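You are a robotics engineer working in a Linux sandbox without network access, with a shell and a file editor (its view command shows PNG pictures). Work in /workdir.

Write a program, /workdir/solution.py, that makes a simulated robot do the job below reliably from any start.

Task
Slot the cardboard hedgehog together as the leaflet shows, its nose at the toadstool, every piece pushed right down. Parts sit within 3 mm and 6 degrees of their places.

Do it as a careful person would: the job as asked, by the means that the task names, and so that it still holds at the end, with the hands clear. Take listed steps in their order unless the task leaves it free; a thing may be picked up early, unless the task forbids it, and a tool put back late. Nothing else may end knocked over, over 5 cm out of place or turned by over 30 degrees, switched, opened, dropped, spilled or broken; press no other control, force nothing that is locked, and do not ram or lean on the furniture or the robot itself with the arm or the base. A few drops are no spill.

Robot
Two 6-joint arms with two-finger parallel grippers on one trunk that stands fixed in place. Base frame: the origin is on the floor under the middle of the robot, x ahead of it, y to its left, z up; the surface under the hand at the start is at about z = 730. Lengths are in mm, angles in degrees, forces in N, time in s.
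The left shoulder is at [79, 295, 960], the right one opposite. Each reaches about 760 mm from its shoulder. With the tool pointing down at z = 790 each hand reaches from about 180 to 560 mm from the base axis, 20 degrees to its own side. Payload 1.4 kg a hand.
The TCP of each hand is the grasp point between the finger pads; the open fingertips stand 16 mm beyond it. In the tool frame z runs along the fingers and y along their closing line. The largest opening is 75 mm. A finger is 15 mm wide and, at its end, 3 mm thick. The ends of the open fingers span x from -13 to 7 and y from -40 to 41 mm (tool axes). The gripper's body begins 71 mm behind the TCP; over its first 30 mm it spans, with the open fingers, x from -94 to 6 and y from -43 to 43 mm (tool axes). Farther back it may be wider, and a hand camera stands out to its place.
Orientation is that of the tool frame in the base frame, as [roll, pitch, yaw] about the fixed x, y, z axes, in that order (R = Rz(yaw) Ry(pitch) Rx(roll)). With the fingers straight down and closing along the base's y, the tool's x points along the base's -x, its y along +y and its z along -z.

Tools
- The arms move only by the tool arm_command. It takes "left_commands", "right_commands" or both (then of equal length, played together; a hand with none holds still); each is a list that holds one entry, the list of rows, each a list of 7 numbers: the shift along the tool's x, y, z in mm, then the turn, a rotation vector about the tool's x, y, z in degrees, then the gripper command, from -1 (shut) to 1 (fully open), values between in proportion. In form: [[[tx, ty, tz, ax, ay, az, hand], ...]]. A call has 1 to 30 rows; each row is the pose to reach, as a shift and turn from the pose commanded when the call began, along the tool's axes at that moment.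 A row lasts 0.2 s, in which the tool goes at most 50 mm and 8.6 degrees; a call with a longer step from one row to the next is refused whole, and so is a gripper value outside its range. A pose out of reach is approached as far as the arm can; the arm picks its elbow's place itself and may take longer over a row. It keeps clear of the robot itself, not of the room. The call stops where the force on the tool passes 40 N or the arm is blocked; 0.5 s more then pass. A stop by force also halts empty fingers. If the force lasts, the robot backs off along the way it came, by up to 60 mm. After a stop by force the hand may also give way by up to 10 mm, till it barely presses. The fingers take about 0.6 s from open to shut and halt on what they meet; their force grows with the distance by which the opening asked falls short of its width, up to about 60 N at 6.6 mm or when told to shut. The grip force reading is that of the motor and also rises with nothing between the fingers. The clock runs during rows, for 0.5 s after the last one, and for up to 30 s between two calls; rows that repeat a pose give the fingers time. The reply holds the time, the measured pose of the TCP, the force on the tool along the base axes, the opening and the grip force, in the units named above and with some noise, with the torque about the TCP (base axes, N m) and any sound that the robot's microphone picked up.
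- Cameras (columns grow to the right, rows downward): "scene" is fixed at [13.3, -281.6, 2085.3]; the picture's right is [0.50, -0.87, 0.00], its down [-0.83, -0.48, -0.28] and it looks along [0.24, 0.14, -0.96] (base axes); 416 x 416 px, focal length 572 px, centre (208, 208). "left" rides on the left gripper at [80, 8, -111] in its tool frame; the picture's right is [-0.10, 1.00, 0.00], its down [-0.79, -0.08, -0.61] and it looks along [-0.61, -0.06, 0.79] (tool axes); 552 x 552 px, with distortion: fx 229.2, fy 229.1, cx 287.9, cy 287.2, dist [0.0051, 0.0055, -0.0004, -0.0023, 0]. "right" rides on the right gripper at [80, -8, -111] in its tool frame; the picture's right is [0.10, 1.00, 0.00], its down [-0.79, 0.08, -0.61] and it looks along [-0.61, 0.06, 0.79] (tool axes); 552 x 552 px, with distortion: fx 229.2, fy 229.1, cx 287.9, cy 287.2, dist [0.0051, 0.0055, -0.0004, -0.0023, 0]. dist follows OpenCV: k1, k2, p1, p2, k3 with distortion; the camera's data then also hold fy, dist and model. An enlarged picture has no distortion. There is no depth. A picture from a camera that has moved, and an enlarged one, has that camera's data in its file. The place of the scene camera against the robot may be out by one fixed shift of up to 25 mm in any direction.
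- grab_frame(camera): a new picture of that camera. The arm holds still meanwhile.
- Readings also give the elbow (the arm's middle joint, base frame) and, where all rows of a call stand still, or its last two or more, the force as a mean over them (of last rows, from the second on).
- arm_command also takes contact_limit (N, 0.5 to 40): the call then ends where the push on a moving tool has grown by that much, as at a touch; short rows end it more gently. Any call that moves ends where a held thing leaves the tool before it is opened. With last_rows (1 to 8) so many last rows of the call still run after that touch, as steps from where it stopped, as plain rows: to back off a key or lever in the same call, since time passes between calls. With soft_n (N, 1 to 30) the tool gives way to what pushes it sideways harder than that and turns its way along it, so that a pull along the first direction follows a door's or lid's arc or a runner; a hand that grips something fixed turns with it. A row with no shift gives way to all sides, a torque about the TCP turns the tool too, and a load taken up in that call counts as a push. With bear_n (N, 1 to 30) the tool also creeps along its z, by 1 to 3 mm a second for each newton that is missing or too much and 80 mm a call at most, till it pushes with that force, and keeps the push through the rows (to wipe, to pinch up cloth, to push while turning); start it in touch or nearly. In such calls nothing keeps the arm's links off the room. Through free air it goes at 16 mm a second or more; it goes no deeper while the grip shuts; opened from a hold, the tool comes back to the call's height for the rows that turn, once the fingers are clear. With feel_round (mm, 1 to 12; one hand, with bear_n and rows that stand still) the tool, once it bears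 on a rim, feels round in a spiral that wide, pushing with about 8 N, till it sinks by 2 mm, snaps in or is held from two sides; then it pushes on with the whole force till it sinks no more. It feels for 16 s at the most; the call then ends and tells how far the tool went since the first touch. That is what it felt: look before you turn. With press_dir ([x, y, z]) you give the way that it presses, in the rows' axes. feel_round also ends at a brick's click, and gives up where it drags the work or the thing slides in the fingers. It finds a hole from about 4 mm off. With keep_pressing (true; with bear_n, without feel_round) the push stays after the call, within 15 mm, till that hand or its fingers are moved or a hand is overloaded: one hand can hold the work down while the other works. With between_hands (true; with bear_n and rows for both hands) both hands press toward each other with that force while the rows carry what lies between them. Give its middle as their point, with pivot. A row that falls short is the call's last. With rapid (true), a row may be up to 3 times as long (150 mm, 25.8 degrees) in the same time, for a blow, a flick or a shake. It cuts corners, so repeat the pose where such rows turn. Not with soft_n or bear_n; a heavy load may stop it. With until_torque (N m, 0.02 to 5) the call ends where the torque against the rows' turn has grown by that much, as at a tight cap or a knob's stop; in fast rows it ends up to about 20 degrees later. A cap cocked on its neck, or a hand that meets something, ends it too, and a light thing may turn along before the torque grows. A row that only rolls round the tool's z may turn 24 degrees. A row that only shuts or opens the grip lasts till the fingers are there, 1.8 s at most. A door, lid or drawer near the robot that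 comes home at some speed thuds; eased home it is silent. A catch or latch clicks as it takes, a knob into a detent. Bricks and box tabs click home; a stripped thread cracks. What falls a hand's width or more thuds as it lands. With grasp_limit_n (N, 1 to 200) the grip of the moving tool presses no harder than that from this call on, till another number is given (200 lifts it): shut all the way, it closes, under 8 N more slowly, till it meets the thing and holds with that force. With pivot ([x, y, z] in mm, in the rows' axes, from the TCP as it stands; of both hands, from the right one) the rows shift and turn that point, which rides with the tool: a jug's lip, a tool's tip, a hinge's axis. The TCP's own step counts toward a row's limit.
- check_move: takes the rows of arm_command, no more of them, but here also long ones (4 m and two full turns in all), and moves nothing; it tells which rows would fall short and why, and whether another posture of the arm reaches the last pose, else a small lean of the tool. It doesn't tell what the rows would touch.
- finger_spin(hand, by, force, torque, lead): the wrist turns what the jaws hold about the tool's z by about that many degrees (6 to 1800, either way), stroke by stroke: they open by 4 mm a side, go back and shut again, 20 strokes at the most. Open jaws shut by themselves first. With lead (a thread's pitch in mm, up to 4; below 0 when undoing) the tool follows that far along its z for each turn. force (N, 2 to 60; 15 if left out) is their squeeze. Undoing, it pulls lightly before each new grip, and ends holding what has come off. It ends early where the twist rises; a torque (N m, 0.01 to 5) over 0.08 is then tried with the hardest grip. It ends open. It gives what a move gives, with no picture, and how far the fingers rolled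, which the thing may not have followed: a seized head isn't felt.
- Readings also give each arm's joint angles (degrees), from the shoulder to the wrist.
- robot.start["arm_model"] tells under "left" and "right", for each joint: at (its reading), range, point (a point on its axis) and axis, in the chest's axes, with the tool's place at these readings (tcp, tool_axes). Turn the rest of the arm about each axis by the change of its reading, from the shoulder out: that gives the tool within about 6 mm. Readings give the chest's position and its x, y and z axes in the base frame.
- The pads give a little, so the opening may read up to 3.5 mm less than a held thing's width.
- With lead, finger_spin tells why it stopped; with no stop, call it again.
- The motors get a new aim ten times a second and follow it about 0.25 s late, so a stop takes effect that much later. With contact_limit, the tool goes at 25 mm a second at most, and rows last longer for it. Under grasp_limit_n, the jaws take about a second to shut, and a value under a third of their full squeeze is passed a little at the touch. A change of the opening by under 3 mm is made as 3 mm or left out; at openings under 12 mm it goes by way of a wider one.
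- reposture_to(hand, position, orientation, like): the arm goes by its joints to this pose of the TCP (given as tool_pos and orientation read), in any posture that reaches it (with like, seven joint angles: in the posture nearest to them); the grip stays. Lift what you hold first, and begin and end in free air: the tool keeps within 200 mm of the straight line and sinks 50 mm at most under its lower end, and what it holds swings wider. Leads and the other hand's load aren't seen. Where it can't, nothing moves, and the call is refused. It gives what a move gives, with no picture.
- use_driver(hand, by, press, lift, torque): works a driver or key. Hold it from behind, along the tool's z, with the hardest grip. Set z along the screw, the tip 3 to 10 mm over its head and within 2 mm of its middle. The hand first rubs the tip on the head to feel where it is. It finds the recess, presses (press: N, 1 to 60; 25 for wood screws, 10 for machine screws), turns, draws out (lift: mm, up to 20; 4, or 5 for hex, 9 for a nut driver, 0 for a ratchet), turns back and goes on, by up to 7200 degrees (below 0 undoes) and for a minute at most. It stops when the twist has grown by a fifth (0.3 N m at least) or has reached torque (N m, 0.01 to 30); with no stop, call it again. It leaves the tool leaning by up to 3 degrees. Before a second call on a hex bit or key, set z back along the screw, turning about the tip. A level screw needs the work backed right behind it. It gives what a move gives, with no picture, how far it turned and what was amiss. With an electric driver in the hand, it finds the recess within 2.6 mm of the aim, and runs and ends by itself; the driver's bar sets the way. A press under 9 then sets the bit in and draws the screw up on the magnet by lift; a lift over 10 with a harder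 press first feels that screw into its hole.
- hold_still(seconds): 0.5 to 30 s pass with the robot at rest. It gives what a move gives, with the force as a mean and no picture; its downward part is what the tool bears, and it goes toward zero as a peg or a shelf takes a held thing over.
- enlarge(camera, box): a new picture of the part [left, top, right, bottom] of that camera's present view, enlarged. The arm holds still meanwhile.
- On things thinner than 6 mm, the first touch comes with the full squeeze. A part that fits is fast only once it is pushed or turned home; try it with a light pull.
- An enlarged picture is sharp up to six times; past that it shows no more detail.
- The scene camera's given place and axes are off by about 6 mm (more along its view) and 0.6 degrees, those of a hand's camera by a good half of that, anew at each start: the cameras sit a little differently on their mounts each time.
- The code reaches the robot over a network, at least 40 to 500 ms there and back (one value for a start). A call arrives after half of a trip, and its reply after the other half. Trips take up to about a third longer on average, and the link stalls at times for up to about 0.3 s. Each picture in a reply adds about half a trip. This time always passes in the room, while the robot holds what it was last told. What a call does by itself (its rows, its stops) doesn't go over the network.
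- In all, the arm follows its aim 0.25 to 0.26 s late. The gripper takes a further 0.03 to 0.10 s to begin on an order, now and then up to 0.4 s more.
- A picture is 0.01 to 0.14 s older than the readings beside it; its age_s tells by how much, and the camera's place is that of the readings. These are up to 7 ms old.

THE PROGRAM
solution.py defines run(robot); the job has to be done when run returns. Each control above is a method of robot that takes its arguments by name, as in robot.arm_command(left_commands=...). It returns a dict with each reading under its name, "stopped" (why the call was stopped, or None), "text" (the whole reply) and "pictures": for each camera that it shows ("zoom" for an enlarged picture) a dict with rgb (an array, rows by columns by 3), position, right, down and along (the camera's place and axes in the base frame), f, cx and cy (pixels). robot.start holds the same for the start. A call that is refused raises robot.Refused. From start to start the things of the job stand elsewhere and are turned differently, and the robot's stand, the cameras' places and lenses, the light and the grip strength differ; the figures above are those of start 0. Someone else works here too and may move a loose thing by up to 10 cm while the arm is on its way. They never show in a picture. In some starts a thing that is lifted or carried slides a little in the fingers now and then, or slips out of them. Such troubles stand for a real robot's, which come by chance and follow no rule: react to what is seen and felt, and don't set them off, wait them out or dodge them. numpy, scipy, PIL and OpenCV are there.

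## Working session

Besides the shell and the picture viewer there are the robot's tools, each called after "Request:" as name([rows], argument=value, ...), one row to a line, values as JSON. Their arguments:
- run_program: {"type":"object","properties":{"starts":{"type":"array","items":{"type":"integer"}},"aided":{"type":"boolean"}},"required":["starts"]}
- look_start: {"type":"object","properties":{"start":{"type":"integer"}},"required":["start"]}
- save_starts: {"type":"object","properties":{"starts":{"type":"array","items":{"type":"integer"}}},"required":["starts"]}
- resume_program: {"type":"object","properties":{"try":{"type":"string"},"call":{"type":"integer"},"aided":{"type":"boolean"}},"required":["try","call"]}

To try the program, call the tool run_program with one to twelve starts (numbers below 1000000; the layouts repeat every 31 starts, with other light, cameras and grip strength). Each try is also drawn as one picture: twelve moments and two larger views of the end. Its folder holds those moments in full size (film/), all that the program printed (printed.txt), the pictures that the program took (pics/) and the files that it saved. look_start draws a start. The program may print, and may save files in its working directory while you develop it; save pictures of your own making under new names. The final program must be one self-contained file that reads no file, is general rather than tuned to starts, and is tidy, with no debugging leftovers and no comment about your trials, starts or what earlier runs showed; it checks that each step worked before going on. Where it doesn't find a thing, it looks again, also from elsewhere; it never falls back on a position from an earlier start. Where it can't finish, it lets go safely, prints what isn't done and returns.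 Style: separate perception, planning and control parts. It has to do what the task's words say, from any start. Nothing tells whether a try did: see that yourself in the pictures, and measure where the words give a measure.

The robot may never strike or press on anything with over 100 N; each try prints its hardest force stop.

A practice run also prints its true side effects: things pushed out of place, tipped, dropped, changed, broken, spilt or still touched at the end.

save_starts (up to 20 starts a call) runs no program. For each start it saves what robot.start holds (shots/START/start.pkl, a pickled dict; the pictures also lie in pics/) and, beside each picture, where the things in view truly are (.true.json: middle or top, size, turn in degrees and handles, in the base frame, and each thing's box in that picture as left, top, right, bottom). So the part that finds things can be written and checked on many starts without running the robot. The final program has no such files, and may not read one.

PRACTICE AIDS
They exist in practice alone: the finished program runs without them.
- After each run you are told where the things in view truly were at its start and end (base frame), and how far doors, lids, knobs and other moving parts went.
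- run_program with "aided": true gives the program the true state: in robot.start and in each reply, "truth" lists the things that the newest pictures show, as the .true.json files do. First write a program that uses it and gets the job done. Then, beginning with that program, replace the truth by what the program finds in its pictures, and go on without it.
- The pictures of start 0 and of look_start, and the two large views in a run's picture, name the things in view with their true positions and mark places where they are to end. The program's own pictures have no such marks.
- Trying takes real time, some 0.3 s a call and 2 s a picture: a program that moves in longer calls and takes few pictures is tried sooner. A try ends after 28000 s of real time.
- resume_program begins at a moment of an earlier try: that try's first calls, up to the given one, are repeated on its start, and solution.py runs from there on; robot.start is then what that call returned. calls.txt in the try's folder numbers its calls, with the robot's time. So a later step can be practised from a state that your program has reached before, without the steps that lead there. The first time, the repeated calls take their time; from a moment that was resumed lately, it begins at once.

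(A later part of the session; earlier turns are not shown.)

Request:
run_program(starts=[256346,880220,527604,580117,170803,259033])

```text
start 256346: the program ran to its end; ended at 843 s after 512 calls; force stops 0; side effects: none; picture: runs/051_start256346/film.png
truly, at the start (base frame, mm): leg arch middle [500.0, 310.0, 778.0], turned -90.0 degrees; leg arch middle [500.0, -310.0, 778.0], turned -90.0 degrees; hedgehog flank middle [350.0, 7.0, 773.0], turned -90.0 degrees; hedgehog flank middle [295.0, 7.0, 773.0], turned -90.0 degrees; yellow spiny rib middle [500.0, 220.0, 777.0], turned -90.0 degrees; orange spiny rib middle [500.0, 175.0, 781.0], turned -90.0 degrees; red spiny rib middle [335.0, 265.0, 785.0], turned -90.0 degrees; brown spiny rib middle [335.0, 175.0, 788.0], turned -90.0 degrees; brown spiny rib middle [335.0, -265.0, 788.0], turned -90.0 degrees; red spiny rib middle [335.0, -175.0, 785.0], turned -90.0 degrees; orange spiny rib middle [500.0, -220.0, 781.0], turned -90.0 degrees; yellow spiny rib middle [335.0, -220.0, 777.0], turned -90.0 degrees; ear piece middle [500.0, 265.0, 775.0], turned -90.0 degrees; nose piece middle [500.0, -175.0, 767.0], turned -90.0 degrees; card apple middle [335.0, -310.0, 783.0], turned 0.0 degrees; card toadstool middle [335.0, 310.0, 776.0], turned 0.0 degrees
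truly, at the end (base frame, mm): leg arch middle [475.0, 47.0, 785.0], turned -90.0 degrees; leg arch middle [474.0, -68.0, 785.0], turned -90.0 degrees; hedgehog flank middle [485.0, 8.0, 813.0], turned -90.0 degrees; hedgehog flank middle [463.0, 8.0, 813.0], turned -90.0 degrees; yellow spiny rib middle [500.0, 220.0, 777.0], turned -90.0 degrees; orange spiny rib middle [500.0, 175.0, 781.0], turned -90.0 degrees; red spiny rib middle [474.0, 12.0, 840.0], turned -90.0 degrees; brown spiny rib middle [474.0, -11.0, 844.0], turned -90.0 degrees; brown spiny rib middle [474.0, -34.0, 844.0], turned -90.0 degrees; red spiny rib middle [474.0, -57.0, 840.0], turned -90.0 degrees; orange spiny rib middle [500.0, -220.0, 781.0], turned -90.0 degrees; yellow spiny rib middle [335.0, -220.0, 777.0], turned -90.0 degrees; ear piece middle [500.0, 265.0, 775.0], turned -90.0 degrees; nose piece middle [500.0, -175.0, 767.0], turned -90.0 degrees; card apple middle [335.0, -310.0, 783.0], turned 0.0 degrees; card toadstool middle [335.0, 310.0, 776.0], turned 0.0 degrees
Trying again, because dropped on purpose.
recovered brown rib
Trying again, because dropped on purpose.
recovered brown rib
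Trying again, because dropped on purpose.
recovered red rib
Trying again, because dropped on purpose.
recovered red rib

start 880220: the program ran to its end; ended at 2972 s after 1624 calls; force stops 0; side effects: none; picture: runs/051_start880220/film.png
truly, at the start (base frame, mm): leg arch middle [450.0, 260.0, 778.0], turned -90.0 degrees; leg arch middle [450.0, -360.0, 778.0], turned -90.0 degrees; hedgehog flank middle [300.0, -43.0, 773.0], turned -90.0 degrees; hedgehog flank middle [245.0, -43.0, 773.0], turned -90.0 degrees; yellow spiny rib middle [450.0, 170.0, 777.0], turned -90.0 degrees; orange spiny rib middle [450.0, 125.0, 781.0], turned -90.0 degrees; red spiny rib middle [285.0, 215.0, 785.0], turned -90.0 degrees; brown spiny rib middle [285.0, 125.0, 788.0], turned -90.0 degrees; brown spiny rib middle [285.0, -315.0, 788.0], turned -90.0 degrees; red spiny rib middle [285.0, -225.0, 785.0], turned -90.0 degrees; orange spiny rib middle [450.0, -270.0, 781.0], turned -90.0 degrees; yellow spiny rib middle [285.0, -270.0, 777.0], turned -90.0 degrees; ear piece middle [450.0, 215.0, 775.0], turned -90.0 degrees; nose piece middle [450.0, -225.0, 767.0], turned -90.0 degrees; card apple middle [285.0, -360.0, 783.0], turned 0.0 degrees; card toadstool middle [285.0, 260.0, 776.0], turned 0.0 degrees
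truly, at the end (base frame, mm): leg arch middle [425.0, -4.0, 785.0], turned 90.0 degrees; leg arch middle [425.0, -120.0, 785.0], turned -90.0 degrees; hedgehog flank middle [414.0, -44.0, 813.0], turned -90.0 degrees; hedgehog flank middle [436.0, -44.0, 813.0], turned -90.0 degrees; yellow spiny rib middle [425.0, 7.0, 832.0], turned -90.0 degrees; orange spiny rib middle [425.0, -16.0, 836.0], turned -90.0 degrees; red spiny rib middle [425.0, -39.0, 840.0], turned -90.0 degrees; brown spiny rib middle [425.0, -62.0, 844.0], turned -90.0 degrees; brown spiny rib middle [425.0, -85.0, 844.0], turned -90.0 degrees; red spiny rib middle [425.0, -108.0, 840.0], turned -90.0 degrees; orange spiny rib middle [425.0, -131.0, 836.0], turned -90.0 degrees; yellow spiny rib middle [426.0, -154.0, 832.0], turned -90.0 degrees; ear piece middle [450.0, 215.0, 775.0], turned -90.0 degrees; card apple middle [285.0, -360.0, 783.0], turned 0.0 degrees; card toadstool middle [285.0, 260.0, 776.0], turned 0.0 degrees; hedgehog board middle [365.0, -50.0, 747.0], turned -90.0 degrees
Trying again, because the left arm was held up (stopped in row 18 (left hand): the held thing left the tool; the commanded pose is now the measured one).
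Trying again, because dropped on purpose.
Trying again, because the left arm can't reach far enough.
recovered orange rib
Trying again, because dropped on purpose.
recovered yellow rib
Trying again, because dropped on purpose.
Trying again, because the left arm can't reach far enough.
recovered yellow rib
Trying again, because dropped on purpose.
Trying again, because the fingers missed the nose.
Trying again, because the fingers missed the nose.
Trying again, because the fingers missed the nose.
STOP the fingers missed the nose

start 527604: the program ran to its end; ended at 1329 s after 661 calls; force stops 0; side effects: none; picture: runs/051_start527604/film.png
truly, at the start (base frame, mm): leg arch middle [450.0, 210.0, 778.0], turned -90.0 degrees; leg arch middle [450.0, -410.0, 778.0], turned -90.0 degrees; hedgehog flank middle [300.0, -93.0, 773.0], turned -90.0 degrees; hedgehog flank middle [245.0, -93.0, 773.0], turned -90.0 degrees; yellow spiny rib middle [450.0, 120.0, 777.0], turned -90.0 degrees; orange spiny rib middle [450.0, 75.0, 781.0], turned -90.0 degrees; red spiny rib middle [285.0, 165.0, 785.0], turned -90.0 degrees; brown spiny rib middle [285.0, 75.0, 788.0], turned -90.0 degrees; brown spiny rib middle [285.0, -365.0, 788.0], turned -90.0 degrees; red spiny rib middle [285.0, -275.0, 785.0], turned -90.0 degrees; orange spiny rib middle [450.0, -320.0, 781.0], turned -90.0 degrees; yellow spiny rib middle [285.0, -320.0, 777.0], turned -90.0 degrees; ear piece middle [450.0, 165.0, 775.0], turned -90.0 degrees; nose piece middle [450.0, -275.0, 767.0], turned -90.0 degrees; card apple middle [285.0, -410.0, 783.0], turned 0.0 degrees; card toadstool middle [285.0, 210.0, 776.0], turned 0.0 degrees
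truly, at the end (base frame, mm): leg arch middle [434.0, -52.0, 785.0], turned -90.0 degrees; leg arch middle [433.0, -167.0, 785.0], turned -90.0 degrees; hedgehog flank middle [422.0, -91.0, 813.0], turned -90.0 degrees; hedgehog flank middle [444.0, -91.0, 813.0], turned -91.0 degrees; yellow spiny rib middle [450.0, 120.0, 777.0], turned -90.0 degrees; orange spiny rib middle [450.0, 75.0, 781.0], turned -90.0 degrees; red spiny rib middle [285.0, 165.0, 785.0], turned -90.0 degrees; brown spiny rib middle [433.0, -110.0, 844.0], turned -90.0 degrees; brown spiny rib middle [433.0, -132.0, 844.0], turned 90.0 degrees; red spiny rib middle [285.0, -275.0, 785.0], turned -90.0 degrees; orange spiny rib middle [450.0, -320.0, 781.0], turned -90.0 degrees; yellow spiny rib middle [285.0, -320.0, 777.0], turned -90.0 degrees; nose piece middle [450.0, -275.0, 767.0], turned -90.0 degrees; card apple middle [285.0, -410.0, 783.0], turned 0.0 degrees; card toadstool middle [285.0, 210.0, 776.0], turned 0.0 degrees; hedgehog board middle [365.0, -100.0, 747.0], turned -90.0 degrees
Trying again, because dropped on purpose.
recovered flank
Trying again, because dropped on purpose.
recovered flank
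Trying again, because dropped on purpose.
recovered brown rib
Trying again, because dropped on purpose.
Trying again, because the right arm finds no free way.
Trying again, because the fingers missed the brown rib.
recovered brown rib

start 580117: the program ran to its end; ended at 1299 s after 597 calls; force stops 0; side effects: none; picture: runs/051_start580117/film.png
truly, at the start (base frame, mm): leg arch middle [550.0, 210.0, 778.0], turned -90.0 degrees; leg arch middle [550.0, -410.0, 778.0], turned -90.0 degrees; hedgehog flank middle [400.0, -93.0, 773.0], turned -90.0 degrees; hedgehog flank middle [345.0, -93.0, 773.0], turned -90.0 degrees; yellow spiny rib middle [550.0, 120.0, 777.0], turned -90.0 degrees; orange spiny rib middle [550.0, 75.0, 781.0], turned -90.0 degrees; red spiny rib middle [385.0, 165.0, 785.0], turned -90.0 degrees; brown spiny rib middle [385.0, 75.0, 788.0], turned -90.0 degrees; brown spiny rib middle [385.0, -365.0, 788.0], turned -90.0 degrees; red spiny rib middle [385.0, -275.0, 785.0], turned -90.0 degrees; orange spiny rib middle [550.0, -320.0, 781.0], turned -90.0 degrees; yellow spiny rib middle [385.0, -320.0, 777.0], turned -90.0 degrees; ear piece middle [550.0, 165.0, 775.0], turned -90.0 degrees; nose piece middle [550.0, -275.0, 767.0], turned -90.0 degrees; card apple middle [385.0, -410.0, 783.0], turned 0.0 degrees; card toadstool middle [385.0, 210.0, 776.0], turned 0.0 degrees
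truly, at the end (base frame, mm): leg arch middle [525.0, -54.0, 785.0], turned -90.0 degrees; leg arch middle [525.0, -169.0, 785.0], turned -90.0 degrees; hedgehog flank middle [514.0, -93.0, 813.0], turned -90.0 degrees; hedgehog flank middle [536.0, -93.0, 813.0], turned -90.0 degrees; yellow spiny rib middle [550.0, 120.0, 777.0], turned -90.0 degrees; orange spiny rib middle [550.0, 75.0, 781.0], turned -90.0 degrees; red spiny rib middle [525.0, -89.0, 840.0], turned -90.0 degrees; brown spiny rib middle [525.0, -111.0, 844.0], turned 90.0 degrees; brown spiny rib middle [525.0, -135.0, 844.0], turned -90.0 degrees; red spiny rib middle [385.0, -275.0, 785.0], turned -90.0 degrees; orange spiny rib middle [550.0, -319.0, 781.0], turned -90.0 degrees; yellow spiny rib middle [385.0, -319.0, 777.0], turned -90.0 degrees; ear piece middle [550.0, 165.0, 775.0], turned -90.0 degrees; nose piece middle [550.0, -275.0, 767.0], turned -90.0 degrees; card apple middle [385.0, -410.0, 783.0], turned 0.0 degrees; card toadstool middle [385.0, 210.0, 776.0], turned 0.0 degrees
Trying again, because dropped on purpose.
recovered flank
Trying again, because dropped on purpose.
recovered brown rib
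Trying again, because dropped on purpose.
recovered brown rib
Trying again, because dropped on purpose.
recovered red rib

start 170803: the program ran to its end; ended at 784 s after 479 calls; force stops 0; side effects: none; picture: runs/051_start170803/film.png
truly, at the start (base frame, mm): leg arch middle [550.0, 310.0, 778.0], turned -90.0 degrees; leg arch middle [550.0, -310.0, 778.0], turned -90.0 degrees; hedgehog flank middle [400.0, 7.0, 773.0], turned -90.0 degrees; hedgehog flank middle [345.0, 7.0, 773.0], turned -90.0 degrees; yellow spiny rib middle [550.0, 220.0, 777.0], turned -90.0 degrees; orange spiny rib middle [550.0, 175.0, 781.0], turned -90.0 degrees; red spiny rib middle [385.0, 265.0, 785.0], turned -90.0 degrees; brown spiny rib middle [385.0, 175.0, 788.0], turned -90.0 degrees; brown spiny rib middle [385.0, -265.0, 788.0], turned -90.0 degrees; red spiny rib middle [385.0, -175.0, 785.0], turned -90.0 degrees; orange spiny rib middle [550.0, -220.0, 781.0], turned -90.0 degrees; yellow spiny rib middle [385.0, -220.0, 777.0], turned -90.0 degrees; ear piece middle [550.0, 265.0, 775.0], turned -90.0 degrees; nose piece middle [550.0, -175.0, 767.0], turned -90.0 degrees; card apple middle [385.0, -310.0, 783.0], turned 0.0 degrees; card toadstool middle [385.0, 310.0, 776.0], turned 0.0 degrees
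truly, at the end (base frame, mm): leg arch middle [525.0, 46.0, 785.0], turned -90.0 degrees; leg arch middle [524.0, -69.0, 785.0], turned -90.0 degrees; hedgehog flank middle [514.0, 7.0, 813.0], turned -90.0 degrees; hedgehog flank middle [536.0, 7.0, 813.0], turned -90.0 degrees; yellow spiny rib middle [550.0, 220.0, 777.0], turned -90.0 degrees; orange spiny rib middle [525.0, 35.0, 836.0], turned -90.0 degrees; red spiny rib middle [524.0, 12.0, 840.0], turned -90.0 degrees; brown spiny rib middle [524.0, -11.0, 844.0], turned -90.0 degrees; brown spiny rib middle [524.0, -34.0, 844.0], turned -90.0 degrees; red spiny rib middle [524.0, -58.0, 840.0], turned -90.0 degrees; orange spiny rib middle [544.0, -139.0, 768.0], turned -90.0 degrees; yellow spiny rib middle [385.0, -220.0, 777.0], turned -90.0 degrees; ear piece middle [550.0, 265.0, 775.0], turned -90.0 degrees; nose piece middle [550.0, -175.0, 767.0], turned -90.0 degrees; card apple middle [385.0, -310.0, 783.0], turned 0.0 degrees; card toadstool middle [385.0, 310.0, 776.0], turned 0.0 degrees
Trying again, because dropped on purpose.
STOP the orange rib is out of sight, or caught under another piece

start 259033: the program ran to its end; ended at 780 s after 417 calls; force stops 0; side effects: none; picture: runs/051_start259033/film.png
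truly, at the start (base frame, mm): leg arch middle [450.0, 260.0, 778.0], turned -90.0 degrees; leg arch middle [450.0, -360.0, 778.0], turned -90.0 degrees; hedgehog flank middle [300.0, -43.0, 773.0], turned -90.0 degrees; hedgehog flank middle [245.0, -43.0, 773.0], turned -90.0 degrees; yellow spiny rib middle [450.0, 170.0, 777.0], turned -90.0 degrees; orange spiny rib middle [450.0, 125.0, 781.0], turned -90.0 degrees; red spiny rib middle [285.0, 215.0, 785.0], turned -90.0 degrees; brown spiny rib middle [285.0, 125.0, 788.0], turned -90.0 degrees; brown spiny rib middle [285.0, -315.0, 788.0], turned -90.0 degrees; red spiny rib middle [285.0, -225.0, 785.0], turned -90.0 degrees; orange spiny rib middle [450.0, -270.0, 781.0], turned -90.0 degrees; yellow spiny rib middle [285.0, -270.0, 777.0], turned -90.0 degrees; ear piece middle [450.0, 215.0, 775.0], turned -90.0 degrees; nose piece middle [450.0, -225.0, 767.0], turned -90.0 degrees; card apple middle [285.0, -360.0, 783.0], turned 0.0 degrees; card toadstool middle [285.0, 260.0, 776.0], turned 0.0 degrees
truly, at the end (base frame, mm): leg arch middle [424.0, -3.0, 785.0], turned -90.0 degrees; leg arch middle [424.0, -118.0, 785.0], turned -90.0 degrees; hedgehog flank middle [413.0, -43.0, 813.0], turned -90.0 degrees; hedgehog flank middle [435.0, -43.0, 813.0], turned -90.0 degrees; yellow spiny rib middle [450.0, 170.0, 777.0], turned -90.0 degrees; orange spiny rib middle [450.0, 125.0, 781.0], turned -90.0 degrees; red spiny rib middle [285.0, 215.0, 785.0], turned -90.0 degrees; brown spiny rib middle [424.0, -50.0, 915.0], turned -91.0 degrees; brown spiny rib middle [424.0, -60.0, 844.0], turned -90.0 degrees; red spiny rib middle [285.0, -225.0, 785.0], turned -90.0 degrees; orange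 spiny rib middle [450.0, -270.0, 781.0], turned -90.0 degrees; yellow spiny rib middle [285.0, -270.0, 777.0], turned -90.0 degrees; ear piece middle [450.0, 215.0, 775.0], turned -90.0 degrees; nose piece middle [450.0, -225.0, 767.0], turned -90.0 degrees; card apple middle [285.0, -360.0, 783.0], turned 0.0 degrees; card toadstool middle [285.0, 260.0, 776.0], turned 0.0 degrees
Trying again, because dropped on purpose.
STOP the brown rib is out of sight, or caught under another piece
```

```bash
cd /workdir/runs && for s in 880220 527604 170803 259033; do echo == $s; grep -n "seek\|MISHAP\|RECOVERED\|CK\|DROP\|handover\|STOPPED\|CLIP\|survey" 051_start$s/log.txt | cut -c1-190; done
```

```text
== 880220
33:survey 10 16 [('apple', [-139, -310, 180]), ('leg arch', [26, -309, -179]), ('brown rib', [-139, -265, -179]), ('yellow rib', [-138, -220, -180]), ('orange rib', [27, -219, -179]), ('red 
59:STOPPED stopped in row 18 (left hand): the held thing left the tool; the commanded pose is now the measured one [ 0.1  0.5  1.6 -2.   0.2 -0.2]
62:MISHAP the left arm was held up (stopped in row 18 (left hand): the held thing left the tool; the commanded pose is now the measured one)
88:seek leg arch 18 1.0 [ 10.6  45.9  20.3 -89.4  -0.4  -0.2] [ 0.01  0.01 -1.  ] False
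112:seek leg arch 19 1.0 [ 10.4  45.8  20.2 -90.    0.1   0.1] [-0.  0. -1.] False
113:CK s1 call 121
115:handover ('left', (15.7), 34, (21.3), (10.5), (25.0), (3.0), array([ 21.,  22., 118.,  -3.,  32., -53.]), array([33., 29., 80., 50., 77., 36.]))
598:DROP at row 8 of 12 [ 13. -95. 155.]
603:MISHAP dropped on purpose
629:seek orange rib 19 0.89 [  12.8 -124.4   88.2   21.7 -115.1 -115.5] [ 0.01 -0.    1.  ] False
653:seek orange rib 19 0.87 [  12.8 -124.4   88.3   22.1 -115.2 -115.4] [ 0. -0.  1.] False
654:CK s2 call 535
656:handover ('right', (19.2), 27, (22.3), (11.1), (25.0), (11.0), array([ 14.,  -6., 132.,  29.,  59.,   1.]), array([ 46.,  16., 125., -24.,  78.,  56.]))
742:MISHAP the left arm can't reach far enough
767:seek orange rib 14 0.78 [-127.3  265.5   -0.3   -0.     0.1 -179.8] [ 0. -1. -0.] False
768:CK s3 call 627
839:RECOVERED orange rib
852:DROP at row 6 of 13 [ 28. 137. 151.]
857:MISHAP dropped on purpose
882:seek yellow rib 19 0.82 [ 35.6 160.   -0.5   0.1   0.1  -0.1] [0. 1. 0.] False
906:seek yellow rib 19 0.79 [ 35.7 160.   -0.4   0.1   0.   -0.1] [0. 1. 0.] False
907:CK s4 call 753
949:RECOVERED yellow rib
964:DROP at row 3 of 13 [-112. -214.  124.]
969:MISHAP dropped on purpose
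995:seek yellow rib 17 0.85 [-132.2 -222.2   16.7    0.4  127.2  127.2] [0. 0. 1.] False
996:CK s5 call 829
998:handover ('right', (18.6), 35, (19.3), (10.6), (25.0), (12.0), array([ 13.,  -4., 131.,  29.,  58.,  -3.]), array([ 46.,  16., 125., -24.,  78.,  56.]))
1083:MISHAP the left arm can't reach far enough
1108:seek yellow rib 14 0.77 [-125.7  265.4   -0.3   -0.     0.1 -179.7] [ 0. -1. -0.] False
1109:CK s6 call 920
1186:RECOVERED yellow rib
1201:DROP at row 21 of 25 [  4. 127. 126.]
1206:MISHAP dropped on purpose
1232:seek nose 20 0.3 [ 20.6  94.9  72.3 -98.6 -25.3  17.5] [ 0.12 -0.16 -0.98] True
1256:seek nose 19 0.28 [  20.2   94.7   74.  -105.3  -14.7    9. ] [ 0.09 -0.26 -0.96] True
1280:seek nose 20 0.41 [ 23.1 103.9  59.3 -79.5  78.2 -38.2] [-0.37  0.18 -0.91] False
1304:seek nose 20 0.32 [ 20.9 103.1  62.2 -81.4  78.3 -38.1] [-0.39  0.15 -0.91] False
1327:survey 10 4 [('apple', [-139, -309, -180]), ('nose', [-141, 176, 180]), ('ears', [26, 266, -180]), ('toadstool', [-139, 311, -179])]
1341:MISHAP the fingers missed the nose
1367:seek nose 17 0.51 [-130.8  172.3   -1.1   -0.2  -14.7 -179.3] [ 0.   -0.99  0.16] False
1391:seek nose 17 0.4 [  26.6   93.2   56.9    5.7 -110.  -133.3] [ 0.05 -0.19  0.98] True
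1415:seek nose 20 0.38 [ 22.   92.7  63.7  -6.3 122.  123.4] [-0.13 -0.01  0.99] True
1440:seek nose 19 0.5 [ 16.1  92.6  69.3  -5.1 128.4 111.3] [-0.16  0.15  0.98] True
1463:survey 10 4 [('apple', [-140, -309, -180]), ('nose', [-140, 176, -180]), ('ears', [26, 266, 180]), ('toadstool', [-139, 311, -179])]
1477:MISHAP the fingers missed the nose
1503:seek nose 17 0.38 [  1.8 105.7  60.3 -25.6  63.  -96.1] [ 0.55 -0.04 -0.83] True
1527:seek nose 19 0.35 [  45.5  104.2   45.7  -57.  -111.5 -103.4] [ 0.66 -0.03  0.75] False
1552:seek nose 20 0.31 [ 59.1 112.8  39.7 -47.8 -48.9  78.2] [-0.46  0.03 -0.89] False
1576:seek nose 20 0.31 [ 26.1 100.   50.  -64.6  64.6   4.6] [-0.56  0.49 -0.67] True
1599:survey 10 4 [('apple', [-139, -309, -180]), ('nose', [-139, 176, 180]), ('ears', [26, 266, 180]), ('toadstool', [-139, 311, -179])]
1613:MISHAP the fingers missed the nose
1639:seek nose 17 0.37 [-129.   173.6   -3.7   -0.4   -9.1 -178.6] [ 0.02 -0.99  0.1 ] False
1664:seek nose 17 0.41 [-130.5  174.8   -3.    -0.6   -1.9 -178.3] [ 0.03 -1.    0.02] False
1689:seek nose 18 0.49 [-128.2  173.1   -3.2    1.5   -7.8 -179.7] [ 0.   -1.    0.09] False
1714:seek nose 17 0.4 [ 16.6 105.9  55.9 -56.7  85.1 -21.7] [-0.35  0.58 -0.74] True
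1737:survey 10 4 [('apple', [-139, -309, -180]), ('nose', [-139, 176, 180]), ('ears', [26, 266, 180]), ('toadstool', [-139, 311, -180])]
1751:MISHAP the fingers missed the nose
== 527604
33:survey 10 16 [('apple', [-140, -310, 180]), ('leg arch', [26, -310, 180]), ('brown rib', [-140, -265, -180]), ('yellow rib', [-140, -220, -180]), ('orange rib', [26, -220, -180]), ('red r
142:DROP at row 6 of 12 [-38.  11. 113.]
147:MISHAP dropped on purpose
172:seek flank 16 0.68 [-69.5  21.    0.3   5.1   4.9  90.3] [-0.99 -0.01  0.11] False
196:seek flank 17 0.67 [-69.3  20.8   0.1   0.    0.   90.3] [-1. -0.  0.] False
197:CK s1 call 178
243:RECOVERED flank
256:DROP at row 4 of 10 [-65.   1. 123.]
261:MISHAP dropped on purpose
286:seek flank 17 0.64 [-93.8   5.2   0.3   0.1   0.1  89.5] [-1.    0.01  0.  ] False
310:seek flank 17 0.65 [-93.8   5.1   0.2   0.2   0.2  89.5] [-1.    0.01  0.  ] False
311:CK s2 call 283
359:RECOVERED flank
372:DROP at row 1 of 18 [-130.  176.  108.]
377:MISHAP dropped on purpose
402:seek brown rib 17 0.7 [-129.8  175.2   -0.1    0.1    0.     0.1] [-0.  1.  0.] False
403:CK s3 call 360
454:RECOVERED brown rib
469:DROP at row 5 of 18 [-101. -246.  158.]
474:MISHAP dropped on purpose
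500:seek brown rib 13 0.97 [-122.4 -263.4   12.6   39.7    0.1   -0.1] [0.   0.77 0.64] False
501:CK s4 call 437
503:handover ('right', (15.5), 54, (22.6), (15.0), (25.0), (28.0), array([ 59.,  19., 144., -40., 124., -95.]), array([ 36.,  33.,  78.,  38.,  55., -21.]))
533:MISHAP the right arm finds no free way
560:seek brown rib 13 0.97 [-49.1   6.6  49.5 -83.1 -25.6 -37.9] [ 0.65 -0.01 -0.76] False
584:seek brown rib 19 0.95 [-49.2   6.6  49.5 -83.  -25.5 -37.9] [ 0.65 -0.   -0.76] False
585:CK s5 call 523
587:handover ('left', (16.5), 52, (18.5), (3.5), (25.0), (5.0), array([ 51.,  21., 105.,  24., 119., -80.]), array([ 15.,  26., 100.,  25.,  28.,  -0.]))
598:MISHAP the fingers missed the brown rib
623:seek brown rib 13 0.97 [-47.1   3.2  50.8 -96.5 -31.6 -31.8] [ 0.63 -0.17 -0.76] False
647:seek brown rib 19 0.96 [-47.2   3.2  50.7 -96.7 -31.5 -32. ] [ 0.63 -0.17 -0.76] False
648:CK s6 call 590
650:handover ('right', (15.3), 54, (22.6), (11.3), (25.0), (17.0), array([19., 15., 99., 33., 75., 25.]), array([29., 31., 97.,  6., 37., 16.]))
744:RECOVERED brown rib
== 170803
33:survey 10 16 [('apple', [-139, -310, 180]), ('leg arch', [26, -309, 180]), ('brown rib', [-139, -265, -180]), ('yellow rib', [-139, -220, -180]), ('orange rib', [26, -220, 180]), ('red ri
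469:DROP at row 6 of 12 [  18. -135.  153.]
474:MISHAP dropped on purpose
500:seek orange rib 19 0.94 [  29.5 -164.7    2.2   -0.1  -86.9 -157.6] [ 0.   -0.53  0.85] True
524:seek orange rib 19 0.93 [  29.7 -164.8    2.    -0.2  -86.9 -157.5] [ 0.   -0.53  0.85] True
547:survey 10 6 [('apple', [-139, -310, 180]), ('yellow rib', [-139, -220, -180]), ('nose', [-140, 175, 0]), ('yellow rib', [27, 220, 180]), ('ears', [26, 265, 180]), ('toadstool', [-139, 31
570:survey 20 6 [('apple', [-139, -310, 179]), ('yellow rib', [-139, -220, -180]), ('nose', [-141, 175, -180]), ('yellow rib', [27, 220, 180]), ('ears', [27, 265, 180]), ('toadstool', [-138,
593:survey 30 6 [('apple', [-139, -310, 180]), ('yellow rib', [-139, -220, -180]), ('nose', [-146, 175, -180]), ('yellow rib', [27, 220, 0]), ('ears', [27, 265, 180]), ('toadstool', [-138, 3
== 259033
34:survey 10 16 [('apple', [-139, -310, 179]), ('leg arch', [26, -309, 180]), ('brown rib', [-139, -265, -180]), ('yellow rib', [-139, -220, -180]), ('orange rib', [26, -220, 180]), ('red ri
294:DROP at row 12 of 24 [-16.   3. 275.]
300:MISHAP dropped on purpose
327:seek brown rib 15 0.16 [-11.9  -5.4 107.9  36.4   7.2 174.3] [-0.01 -1.    0.09] False
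351:seek brown rib 18 0.29 [ 49.1 -35.4   9.6  28.5 -61.5 -98.2] [ 0.53 -0.09  0.84] True
375:seek brown rib 20 0.22 [33.  55.3 60.7 99.6 89.2 42.1] [ 0.61 -0.05  0.79] True
399:seek brown rib 20 0.18 [33.7 56.5 65.5 97.8 93.2 40.2] [ 0.64 -0.    0.77] True
422:survey 10 10 [('apple', [-139, -311, 180]), ('yellow rib', [-139, -221, 180]), ('orange rib', [27, -221, 180]), ('red rib', [-138, -175, -180]), ('nose', [25, -176, -180]), ('orange rib'
445:survey 20 10 [('apple', [-139, -311, 180]), ('yellow rib', [-138, -220, -180]), ('orange rib', [27, -221, 180]), ('red rib', [-138, -175, -180]), ('nose', [25, -175, -180]), ('orange rib
468:survey 30 10 [('apple', [-139, -311, -180]), ('yellow rib', [-138, -221, 0]), ('orange rib', [27, -221, 180]), ('red rib', [-138, -175, -180]), ('nose', [25, -176, -180]), ('orange rib',
```

```bash
cd /workdir && cat dev/pics.py; sed -n 1201,1345p runs/051_start880220/log.txt | grep -v "^     J\|look" | cut -c1-250; sed -n 700,742p runs/051_start880220/log.txt | cut -c1-200
```

```text
import glob,cv2,numpy as np,sys
ims=[]
for a in sys.argv[1:]:
    d,cs=a.split(':'); d='/workdir/runs/'+d
    calls=[l.split() for l in open(d+'/calls.txt') if l[0].isdigit()]
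    pc=[int(c[0]) for c in calls if c[3] in('grab_frame','enlarge')]
    fs=sorted([f for f in glob.glob(d+'/pics/*.png') if '/000_' not in f],key=lambda f:int(f.split('/')[-1].split('_')[0]))
    m=dict(zip(pc[-len(fs):],fs)); c0,n=map(int,cs.split('+'))
    for c in [c for c in m if c>c0][:n]:
        im=cv2.resize(cv2.imread(m[c]),(300,300)); cv2.putText(im,str(c)+' '+m[c].split('_')[-1][:-4],(5,18),0,.6,(0,255,255),2); ims.append(im)
while len(ims)%4: ims.append(ims[0]*0)
cv2.imwrite('/workdir/a.png',np.vstack([np.hstack(ims[k:k+4]) for k in range(0,len(ims),4)]))
DROP at row 21 of 25 [  4. 127. 126.]
MISHAP dropped on purpose
strays [(0.12), (0.3), (0.0), (0.0), (0.0), (0.0), (0.0), (0.0), (0.0), (0.0)]
seek nose 20 0.3 [ 20.6  94.9  72.3 -98.6 -25.3  17.5] [ 0.12 -0.16 -0.98] True
strays [(0.28), (0.22), (0.19), (0.16), (0.16), (0.19), (0.18), (0.23), (0.16), (0.17)]
seek nose 19 0.28 [  20.2   94.7   74.  -105.3  -14.7    9. ] [ 0.09 -0.26 -0.96] True
strays [(0.31), (0.28), (0.15), (0.29), (0.06), (0.21), (0.41), (0.13), (0.31), (0.11)]
seek nose 20 0.41 [ 23.1 103.9  59.3 -79.5  78.2 -38.2] [-0.37  0.18 -0.91] False
strays [(0.32), (0.19), (0.19), (0.16), (0.18), (0.2), (0.22), (0.12), (0.16), (0.15)]
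seek nose 20 0.32 [ 20.9 103.1  62.2 -81.4  78.3 -38.1] [-0.39  0.15 -0.91] False
survey 10 4 [('apple', [-139, -309, -180]), ('nose', [-141, 176, 180]), ('ears', [26, 266, -180]), ('toadstool', [-139, 311, -179])]
===== nose left 18.1 (array([-4.,  0., 21.]), array([-0.09,  0.  , -1.  ]))
post right [-28. -24. 256.] [ 0.18  0.66 -0.73] [ 25.   6.  97.  46.  57. -40.]
measure nose [0.4 0.  0.2 1.2 0.  0. ] [0.79] [([0.2, 6.0, 0.2], [0.77])]
MISHAP the fingers missed the nose
     J l 8 [ 19.3   2.3 131.8  38.4  93.9  20. ] [-0.2 -0.1 -0.5  0.3 -0.1 -0. ] [ 1.  0. -0.]
===== orange rib left -8.2 (array([-16.,   0.,  34.]), array([ 0.34, -0.  , -0.94]))
     J r 23 [ -9.1  -8.2 103.5  66.7  48.8 -60.8] [ 0.2  0.3 -0.   0.1 -0.5 -0.8] [ 1. -1.  2.]
post right [ -65. -214.  286.] [ 0.35  0.59 -0.73] [ -9.  -8. 103.  67.  49. -61.]
right look [ 0.5  0.4  0.7 -0.1  0.2 -0. ] doubt 6.8 0.1 140 86 0.99 0.47 [10.  -0.4  0. ]
     J l 9 [14.2 33.7 99.3 67.7 86.7 14.3] [-0.2  0.2 -0.2  0.1 -0.2 -0.1] [-1.  0. -0.]
left look [-0.2 -0.7 -1.2  0.  -0.5 -0.2] doubt 5.1 3.0 67 597 1.0 0.89 [10.  -0.4 -0. ]
measure orange rib [0.2 1.  0.1 0.5 0.1 0. ] [0.58] [([0.1, -2.7, 0.0], [0.11])]
     J l 5 [ 13.9  37.5 102.3  60.9  86.6  13.9] [-0.2  0.6 -0.3  0.1 -0.5  0. ] [-0. -0.  0.]
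left look [ 0.1  0.4 -0.  -0.   0.1  0.1] doubt 3.3 0.3 52 520 1.0 0.9 [10.  -0.4 -0. ]
     J l 4 [ 13.9  38.7 102.6  59.4  86.1  14. ] [ 0.1  0.5 -0.3  0.2 -0.2  0.4] [0. 0. 1.]
     J l 8 [ 14.   39.3 102.5  59.5  86.2  14.3] [-0.  -0.1 -0.2  0.2 -0.3  0. ] [ 0. -0. -1.]
left look [ 0.3  0.2  0.3 -0.  -0.   0.1] doubt 3.1 0.6 47 520 1.0 0.91 [10.  -0.4 -0. ]
took [ 0.5 -0.1 -1.9 -0.1 -0.3  0.3] 4.4 [0.0, -0.2, -0.9]
     J l 9 [ 14.   35.3 100.3  66.   86.2  14.3] [-0.  -0.3 -0.2  0.1 -0.2  0.2] [-1.  0. -1.]
     J l 30 [ 39.1  30.5  56.1  86.   99.2 -53.8] [ 0.   0.4 -0.5  0.2  0.2 -0. ] [1. 0. 0.]
     J l 28 [  61.1   55.3   47.2   68.3  110.1 -116.1] [-0.2  0.7 -0.8  0.4  0.1  0.1] [-1.  1.  0.]
right look [-0.6 -0.3 -0.4  0.1 -0.1  0.1] doubt 3.0 0.9 110 280 1.0 0.81 [10.  -0.2  0.1]
left look [ 2.2  0.5 -0.2  0.2 -0.9 -0.2] doubt 10.8 6.7 106 653 0.98 0.85 [10.1 -0.3  0. ]
  at [ 0.6 -0.3 45.5  0.1 -0.9  2.9] [-0.8, 1.4, 0.3]
measure orange rib [ 4.4  0.1 -0.  -0.  -0.1  0.2] [0.71 0.62] []
     J r 23 [-25.1  -0.1 105.   60.3  89.8  -0.6] [-0.2  0.6  0.2 -0.6  0.1  0.3] [-0. -1.  0.]
     J l 30 [ 32.9  25.9  62.8  85.9  96.4 -37.5] [-0.1  0.  -0.5  0.5 -0.2  0.1] [ 6. -4.  2.]
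     J l 28 [13.9 36.2 99.  65.2 86.9 14.2] [ 0.2  0.5 -0.3  0.2  0.2 -0.1] [-0.  0.  0.]
left look [ 0.7 -0.7  0.2  0.  -0.8 -0.1] doubt 8.2 4.7 64 609 1.0 0.91 [10.  -0.4  0. ]
  at [-3.8  0.7 29.7 -0.   0.9  0. ] [-0.4, 0.5, 0.1]
     J l 7 [ 10.1  37.4 101.5  61.7  80.7   7.8] [-0.3  0.3  0.1  0.1 -0.2 -0.1] [ 0. -0.  1.]
  glided [ 0.   1.5 17. ] [-1.5  1.9 17.1  7.9  0.1 -0.1] [0.0, -0.1, 0.8]
     J l 2 [ 10.   37.4 101.5  61.8  80.7   7.7] [-0.3 -0.1  0.2 -0.1 -0.3 -0.1] [-1. -1. -1.]
  glided [ 0.   1.5 17. ] [-1.   1.5 17.2  7.9  0.  -0. ] [-0.7, -0.9, -0.8]
     J l 2 [ 10.   37.4 101.5  61.8  80.7   7.7] [-0.3 -0.2  0.4 -0.2 -0.3 -0.2] [0. 0. 0.]
  glided [ 0.   1.5 17. ] [-1.   1.5 17.2  7.9  0.  -0. ] [0.3, 0.4, 0.4]
left look [ 0.1  0.2 -0.1  0.1  0.   0. ] doubt 3.5 0.8 77 588 1.0 0.89 [10.  -0.4  0. ]
  at [-1.1  0.9 17.   7.8  0.  -0. ] [0.3, 0.4, 0.4]
     J l 3 [ 10.   37.5 102.3  61.   80.6   7.6] [-0.2  0.4 -0.  -0.1 -0.3 -0.1] [-0. -0.  0.]
  glided [ 0.   1.5 13.5] [ 1.1  0.8 13.9  7.9 -0.1 -0. ] [-0.1, -0.2, 0.5]
     J l 21 [  9.5  38.2 102.4  59.7  80.4   7.1] [-0.4  0.2  0.2 -0.5  2.6 -0.6] [ 0. -2.  2.]
  steered [-2.3 -0.7  7.7  8.3  0.4  0.1] [0.1, -2.4, 1.5]
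     J l 11 [ 13.8  40.3 100.6  60.3  86.6  14.1] [ 0.2  0.4  0.3 -1.8  0.3  0.1] [-1.  0.  2.]
  steered [-1.2  0.  -0.6 -0.   0.1  0.2] [-0.8, 0.5, 2.1]
     J l 5 [ 13.8  40.2 100.8  59.   86.5  14.1] [ 0.2  0.5  0.2 -0.4  0.3  0.1] [-1. -1.  2.]
     J l 8 [13.8 35.3 97.9 67.2 86.5 14.1] [ 0.  -0.5 -0.1  0.1  0.   0.2] [-0.  0. -1.]
MISHAP the left arm can't reach far enough
```

View /workdir/runs/051_start880220/film.png

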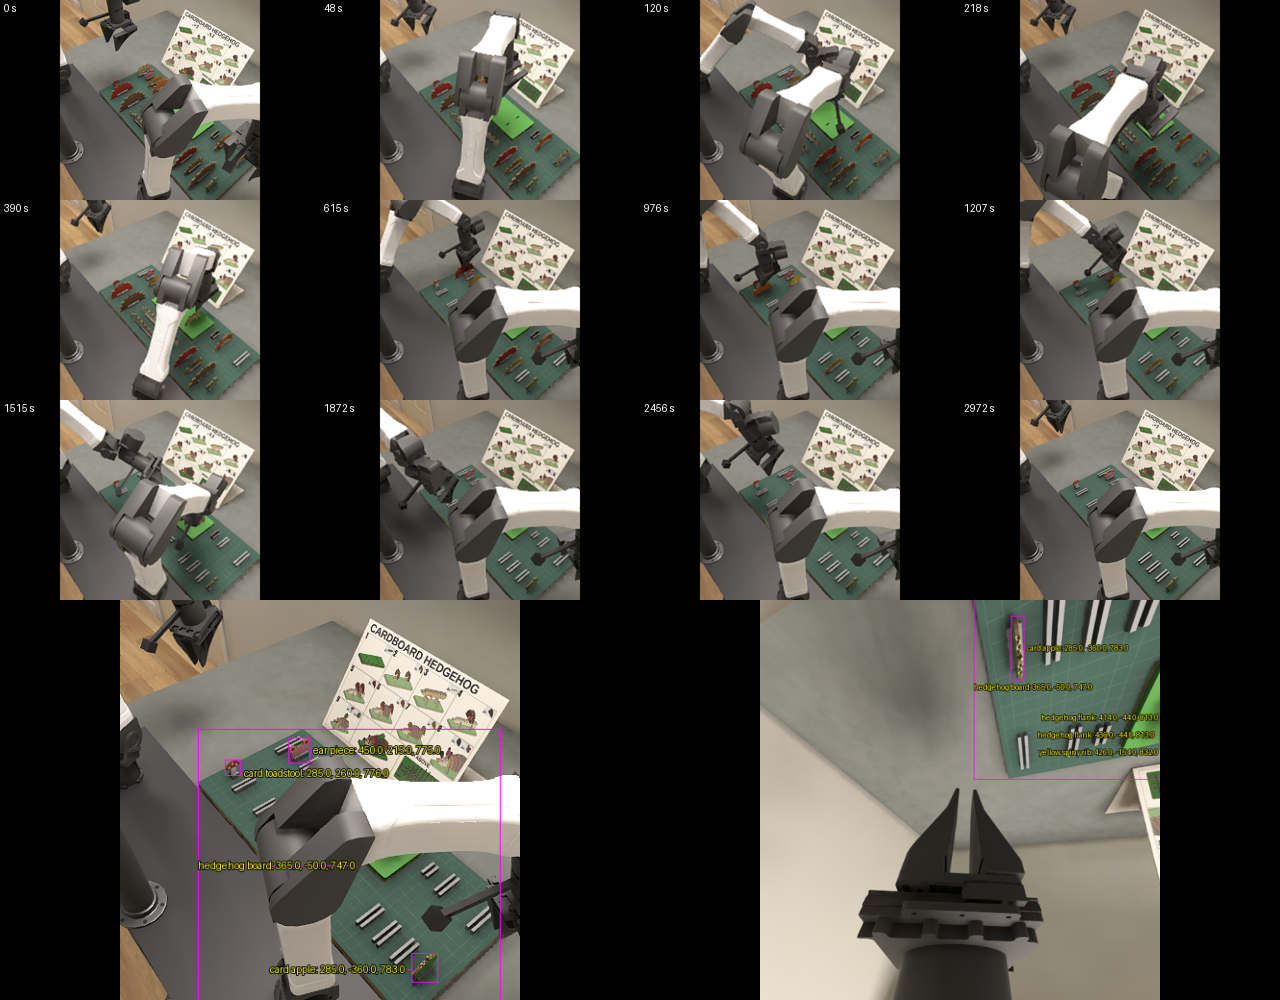

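```bash
cd /workdir && grep -n "CK" runs/051_start880220/log.txt | tail -2; awk '$4=="enlarge"{print $1}' runs/051_start880220/calls.txt | awk '$1>1030 && $1<1200' | tr '\n' ' '; python3 dev/pics.py 051_start880220:1100+20; sed -n 500,534p runs/051_start527604/log.txt | cut -c1-200
```

```text
996:CK s5 call 829
1109:CK s6 call 920
1031 1034 1037 1041 1044 1047 1050 1056 1059 1062 1065 1068 1072 1075 1078 1081 1084 1088 1091 1094 1097 1100 1104 1107 1110 1113 1116 1144 1155 1158 1161 1164 1167 1171 1174 1184 1187 1190 1193 1196 seek brown rib 13 0.97 [-122.4 -263.4   12.6   39.7    0.1   -0.1] [0.   0.77 0.64] False
CK s4 call 437
===== brown rib right -32.7 (array([22., -0., 49.]), array([-0.42,  0.  , -0.91]))
handover ('right', (15.5), 54, (22.6), (15.0), (25.0), (28.0), array([ 59.,  19., 144., -40., 124., -95.]), array([ 36.,  33.,  78.,  38.,  55., -21.]))
     J r 14 [ 14.6  33.  105.5  58.6 130.7  27.6] [ 0.2  0.   0.4 -0.3  0.3  0.1] [-0.  0.  1.]
right look [ 0.5  1.2 -0.7 -0.  -0.1 -0.5] doubt 7.3 1.3 19 277 1.0 0.79 [9.8 0.6 0. ]
measure brown rib [ 0.  -0.6 -0.1  0.1 -0.1 -0.1] [0.87] []
     J r 7 [  8.2  35.5 112.9  41.9 132.2  18.4] [-0.3  0.2 -0.   0.1  0.2 -0.3] [-1.  0.  0.]
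right look [-0.3 -0.4  0.3  0.2 -0.1  0.1] doubt 3.7 1.0 22 160 1.0 0.84 [9.8 0.8 0. ]
     J r 5 [  6.6  36.5 113.7  38.9 132.4  16.4] [-0.2  0.4  0.   0.1  0.5 -0.1] [-0. -0.  2.]
     J r 8 [  6.6  36.9 113.6  38.8 132.6  16. ] [-0.2  0.   0.1  0.2  0.3  0.3] [1. 0. 0.]
right look [ 0.  -0.2  0.  -0.   0.   0.1] doubt 3.2 0.3 14 138 1.0 0.88 [9.8 0.9 0.1]
took [ 0.2 -0.9 -0.1  0.1  0.5  0.1] 53.4 [1.3, 0.4, 0.3]
     J r 9 [  6.3  31.8 112.1  45.6 132.7  15.8] [ 0.  -0.4  0.   0.1  0.2 -0. ] [ 0.  1. -1.]
     J r 30 [ 53.1   6.7 135.  -10.4 125.1 -82.8] [ 0.1 -0.4  0.4 -0.5 -0.3 -0.6] [1. 3. 0.]
     J r 12 [ 58.9  19.4 144.1 -39.4 124.1 -95.1] [ 0.2  0.2  0.4 -0.8  0.  -0.2] [-0.  0.  1.]
right look [ 1.   0.8  0.9 -0.8 -1.1  0.9] doubt 8.0 4.1 33 189 1.0 0.84 [9.9 0.9 0. ]
     J l 25 [ 29.6  24.1  79.8  46.6  51.9 -26.4] [ 0.3  0.3 -0.3  0.1  0.  -0.2] [-0.  0. -0.]
right look [-0.1 -0.1 -0.1 -0.  -0.   0. ] doubt 3.0 0.2 31 176 1.0 0.79 [9.9 0.9 0. ]
left look [ 1.8  1.4 -0.7  0.6 -0.2 -0.1] doubt 7.0 4.9 85 120 1.0 0.72 [10.   0.6  0. ]
measure brown rib [-0.4  1.7 -0.2  0.2 -0.2 -0.3] [0.61 0.54] []
     J l 7 [ 34.8  29.1  81.3  36.6  54.2 -20.6] [ 0.1  0.5 -0.1  0.1 -0.1 -0.3] [ 0. -1.  1.]
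left look [ 0.1  0.1  0.1  0.1 -0.  -0. ] doubt 3.6 0.6 73 109 1.0 0.73 [10.   0.6  0. ]
     J l 5 [ 35.7  30.7  81.3  34.5  54.3 -19.9] [ 0.2  0.3 -0.2  0.1  0.  -0.1] [ 2.  0. -0.]
     J l 8 [ 35.7  30.8  81.3  34.6  54.4 -19.8] [ 0.2  0.2 -0.2  0.1 -0.  -0.2] [-2.  2. -0.]
left look [-0.2  0.1 -0.2  0.   0.   0.1] doubt 3.1 0.3 72 110 1.0 0.78 [10.   0.6  0.1]
took [ 0.9 -0.4 -1.  -0.1 -0.1  0.3] 4.7 [-1.5, 1.8, -0.1]
     J r 5 [ 58.9  19.7 144.6 -40.5 124.1 -95.2] [ 0.2 -0.1 -0.1  0.4  0.  -0. ] [-1.  1.  2.]
     J r 12 [ 68.1   3.6 152.5 -28.3 131.4 -88.6] [ 0.5 -0.2  0.1  0.5  0.7  0.4] [ 0.  0. -2.]
DETOUR left 22.6 [-139.  175.    0.] [-0.17 -0.   -0.99]
     J l 4 [ 35.7  32.1  85.6  29.   54.6 -19.8] [ 0.1  0.4  0.  -0.1 -0.1 -0. ] [1. 1. 0.]
     J l 5 [ 35.8  32.   86.2  28.3  54.7 -19.7] [ 0.1  0.4 -0.6  0.5 -0.2 -0.1] [ 0. -0.  2.]
     J l 11 [ 30.3  24.8  85.9  39.8  51.8 -25.7] [-0.3 -0.5 -0.1  0.1 -0.3 -0.4] [ 0. -0.  0.]
MISHAP the right arm finds no free way
     J l 25 [-25.   -0.  104.9  60.1  89.7  -0.4] [-0.2 -0.2  0.1  0.   0.3  0.4] [ 1.  1. -1.]
```

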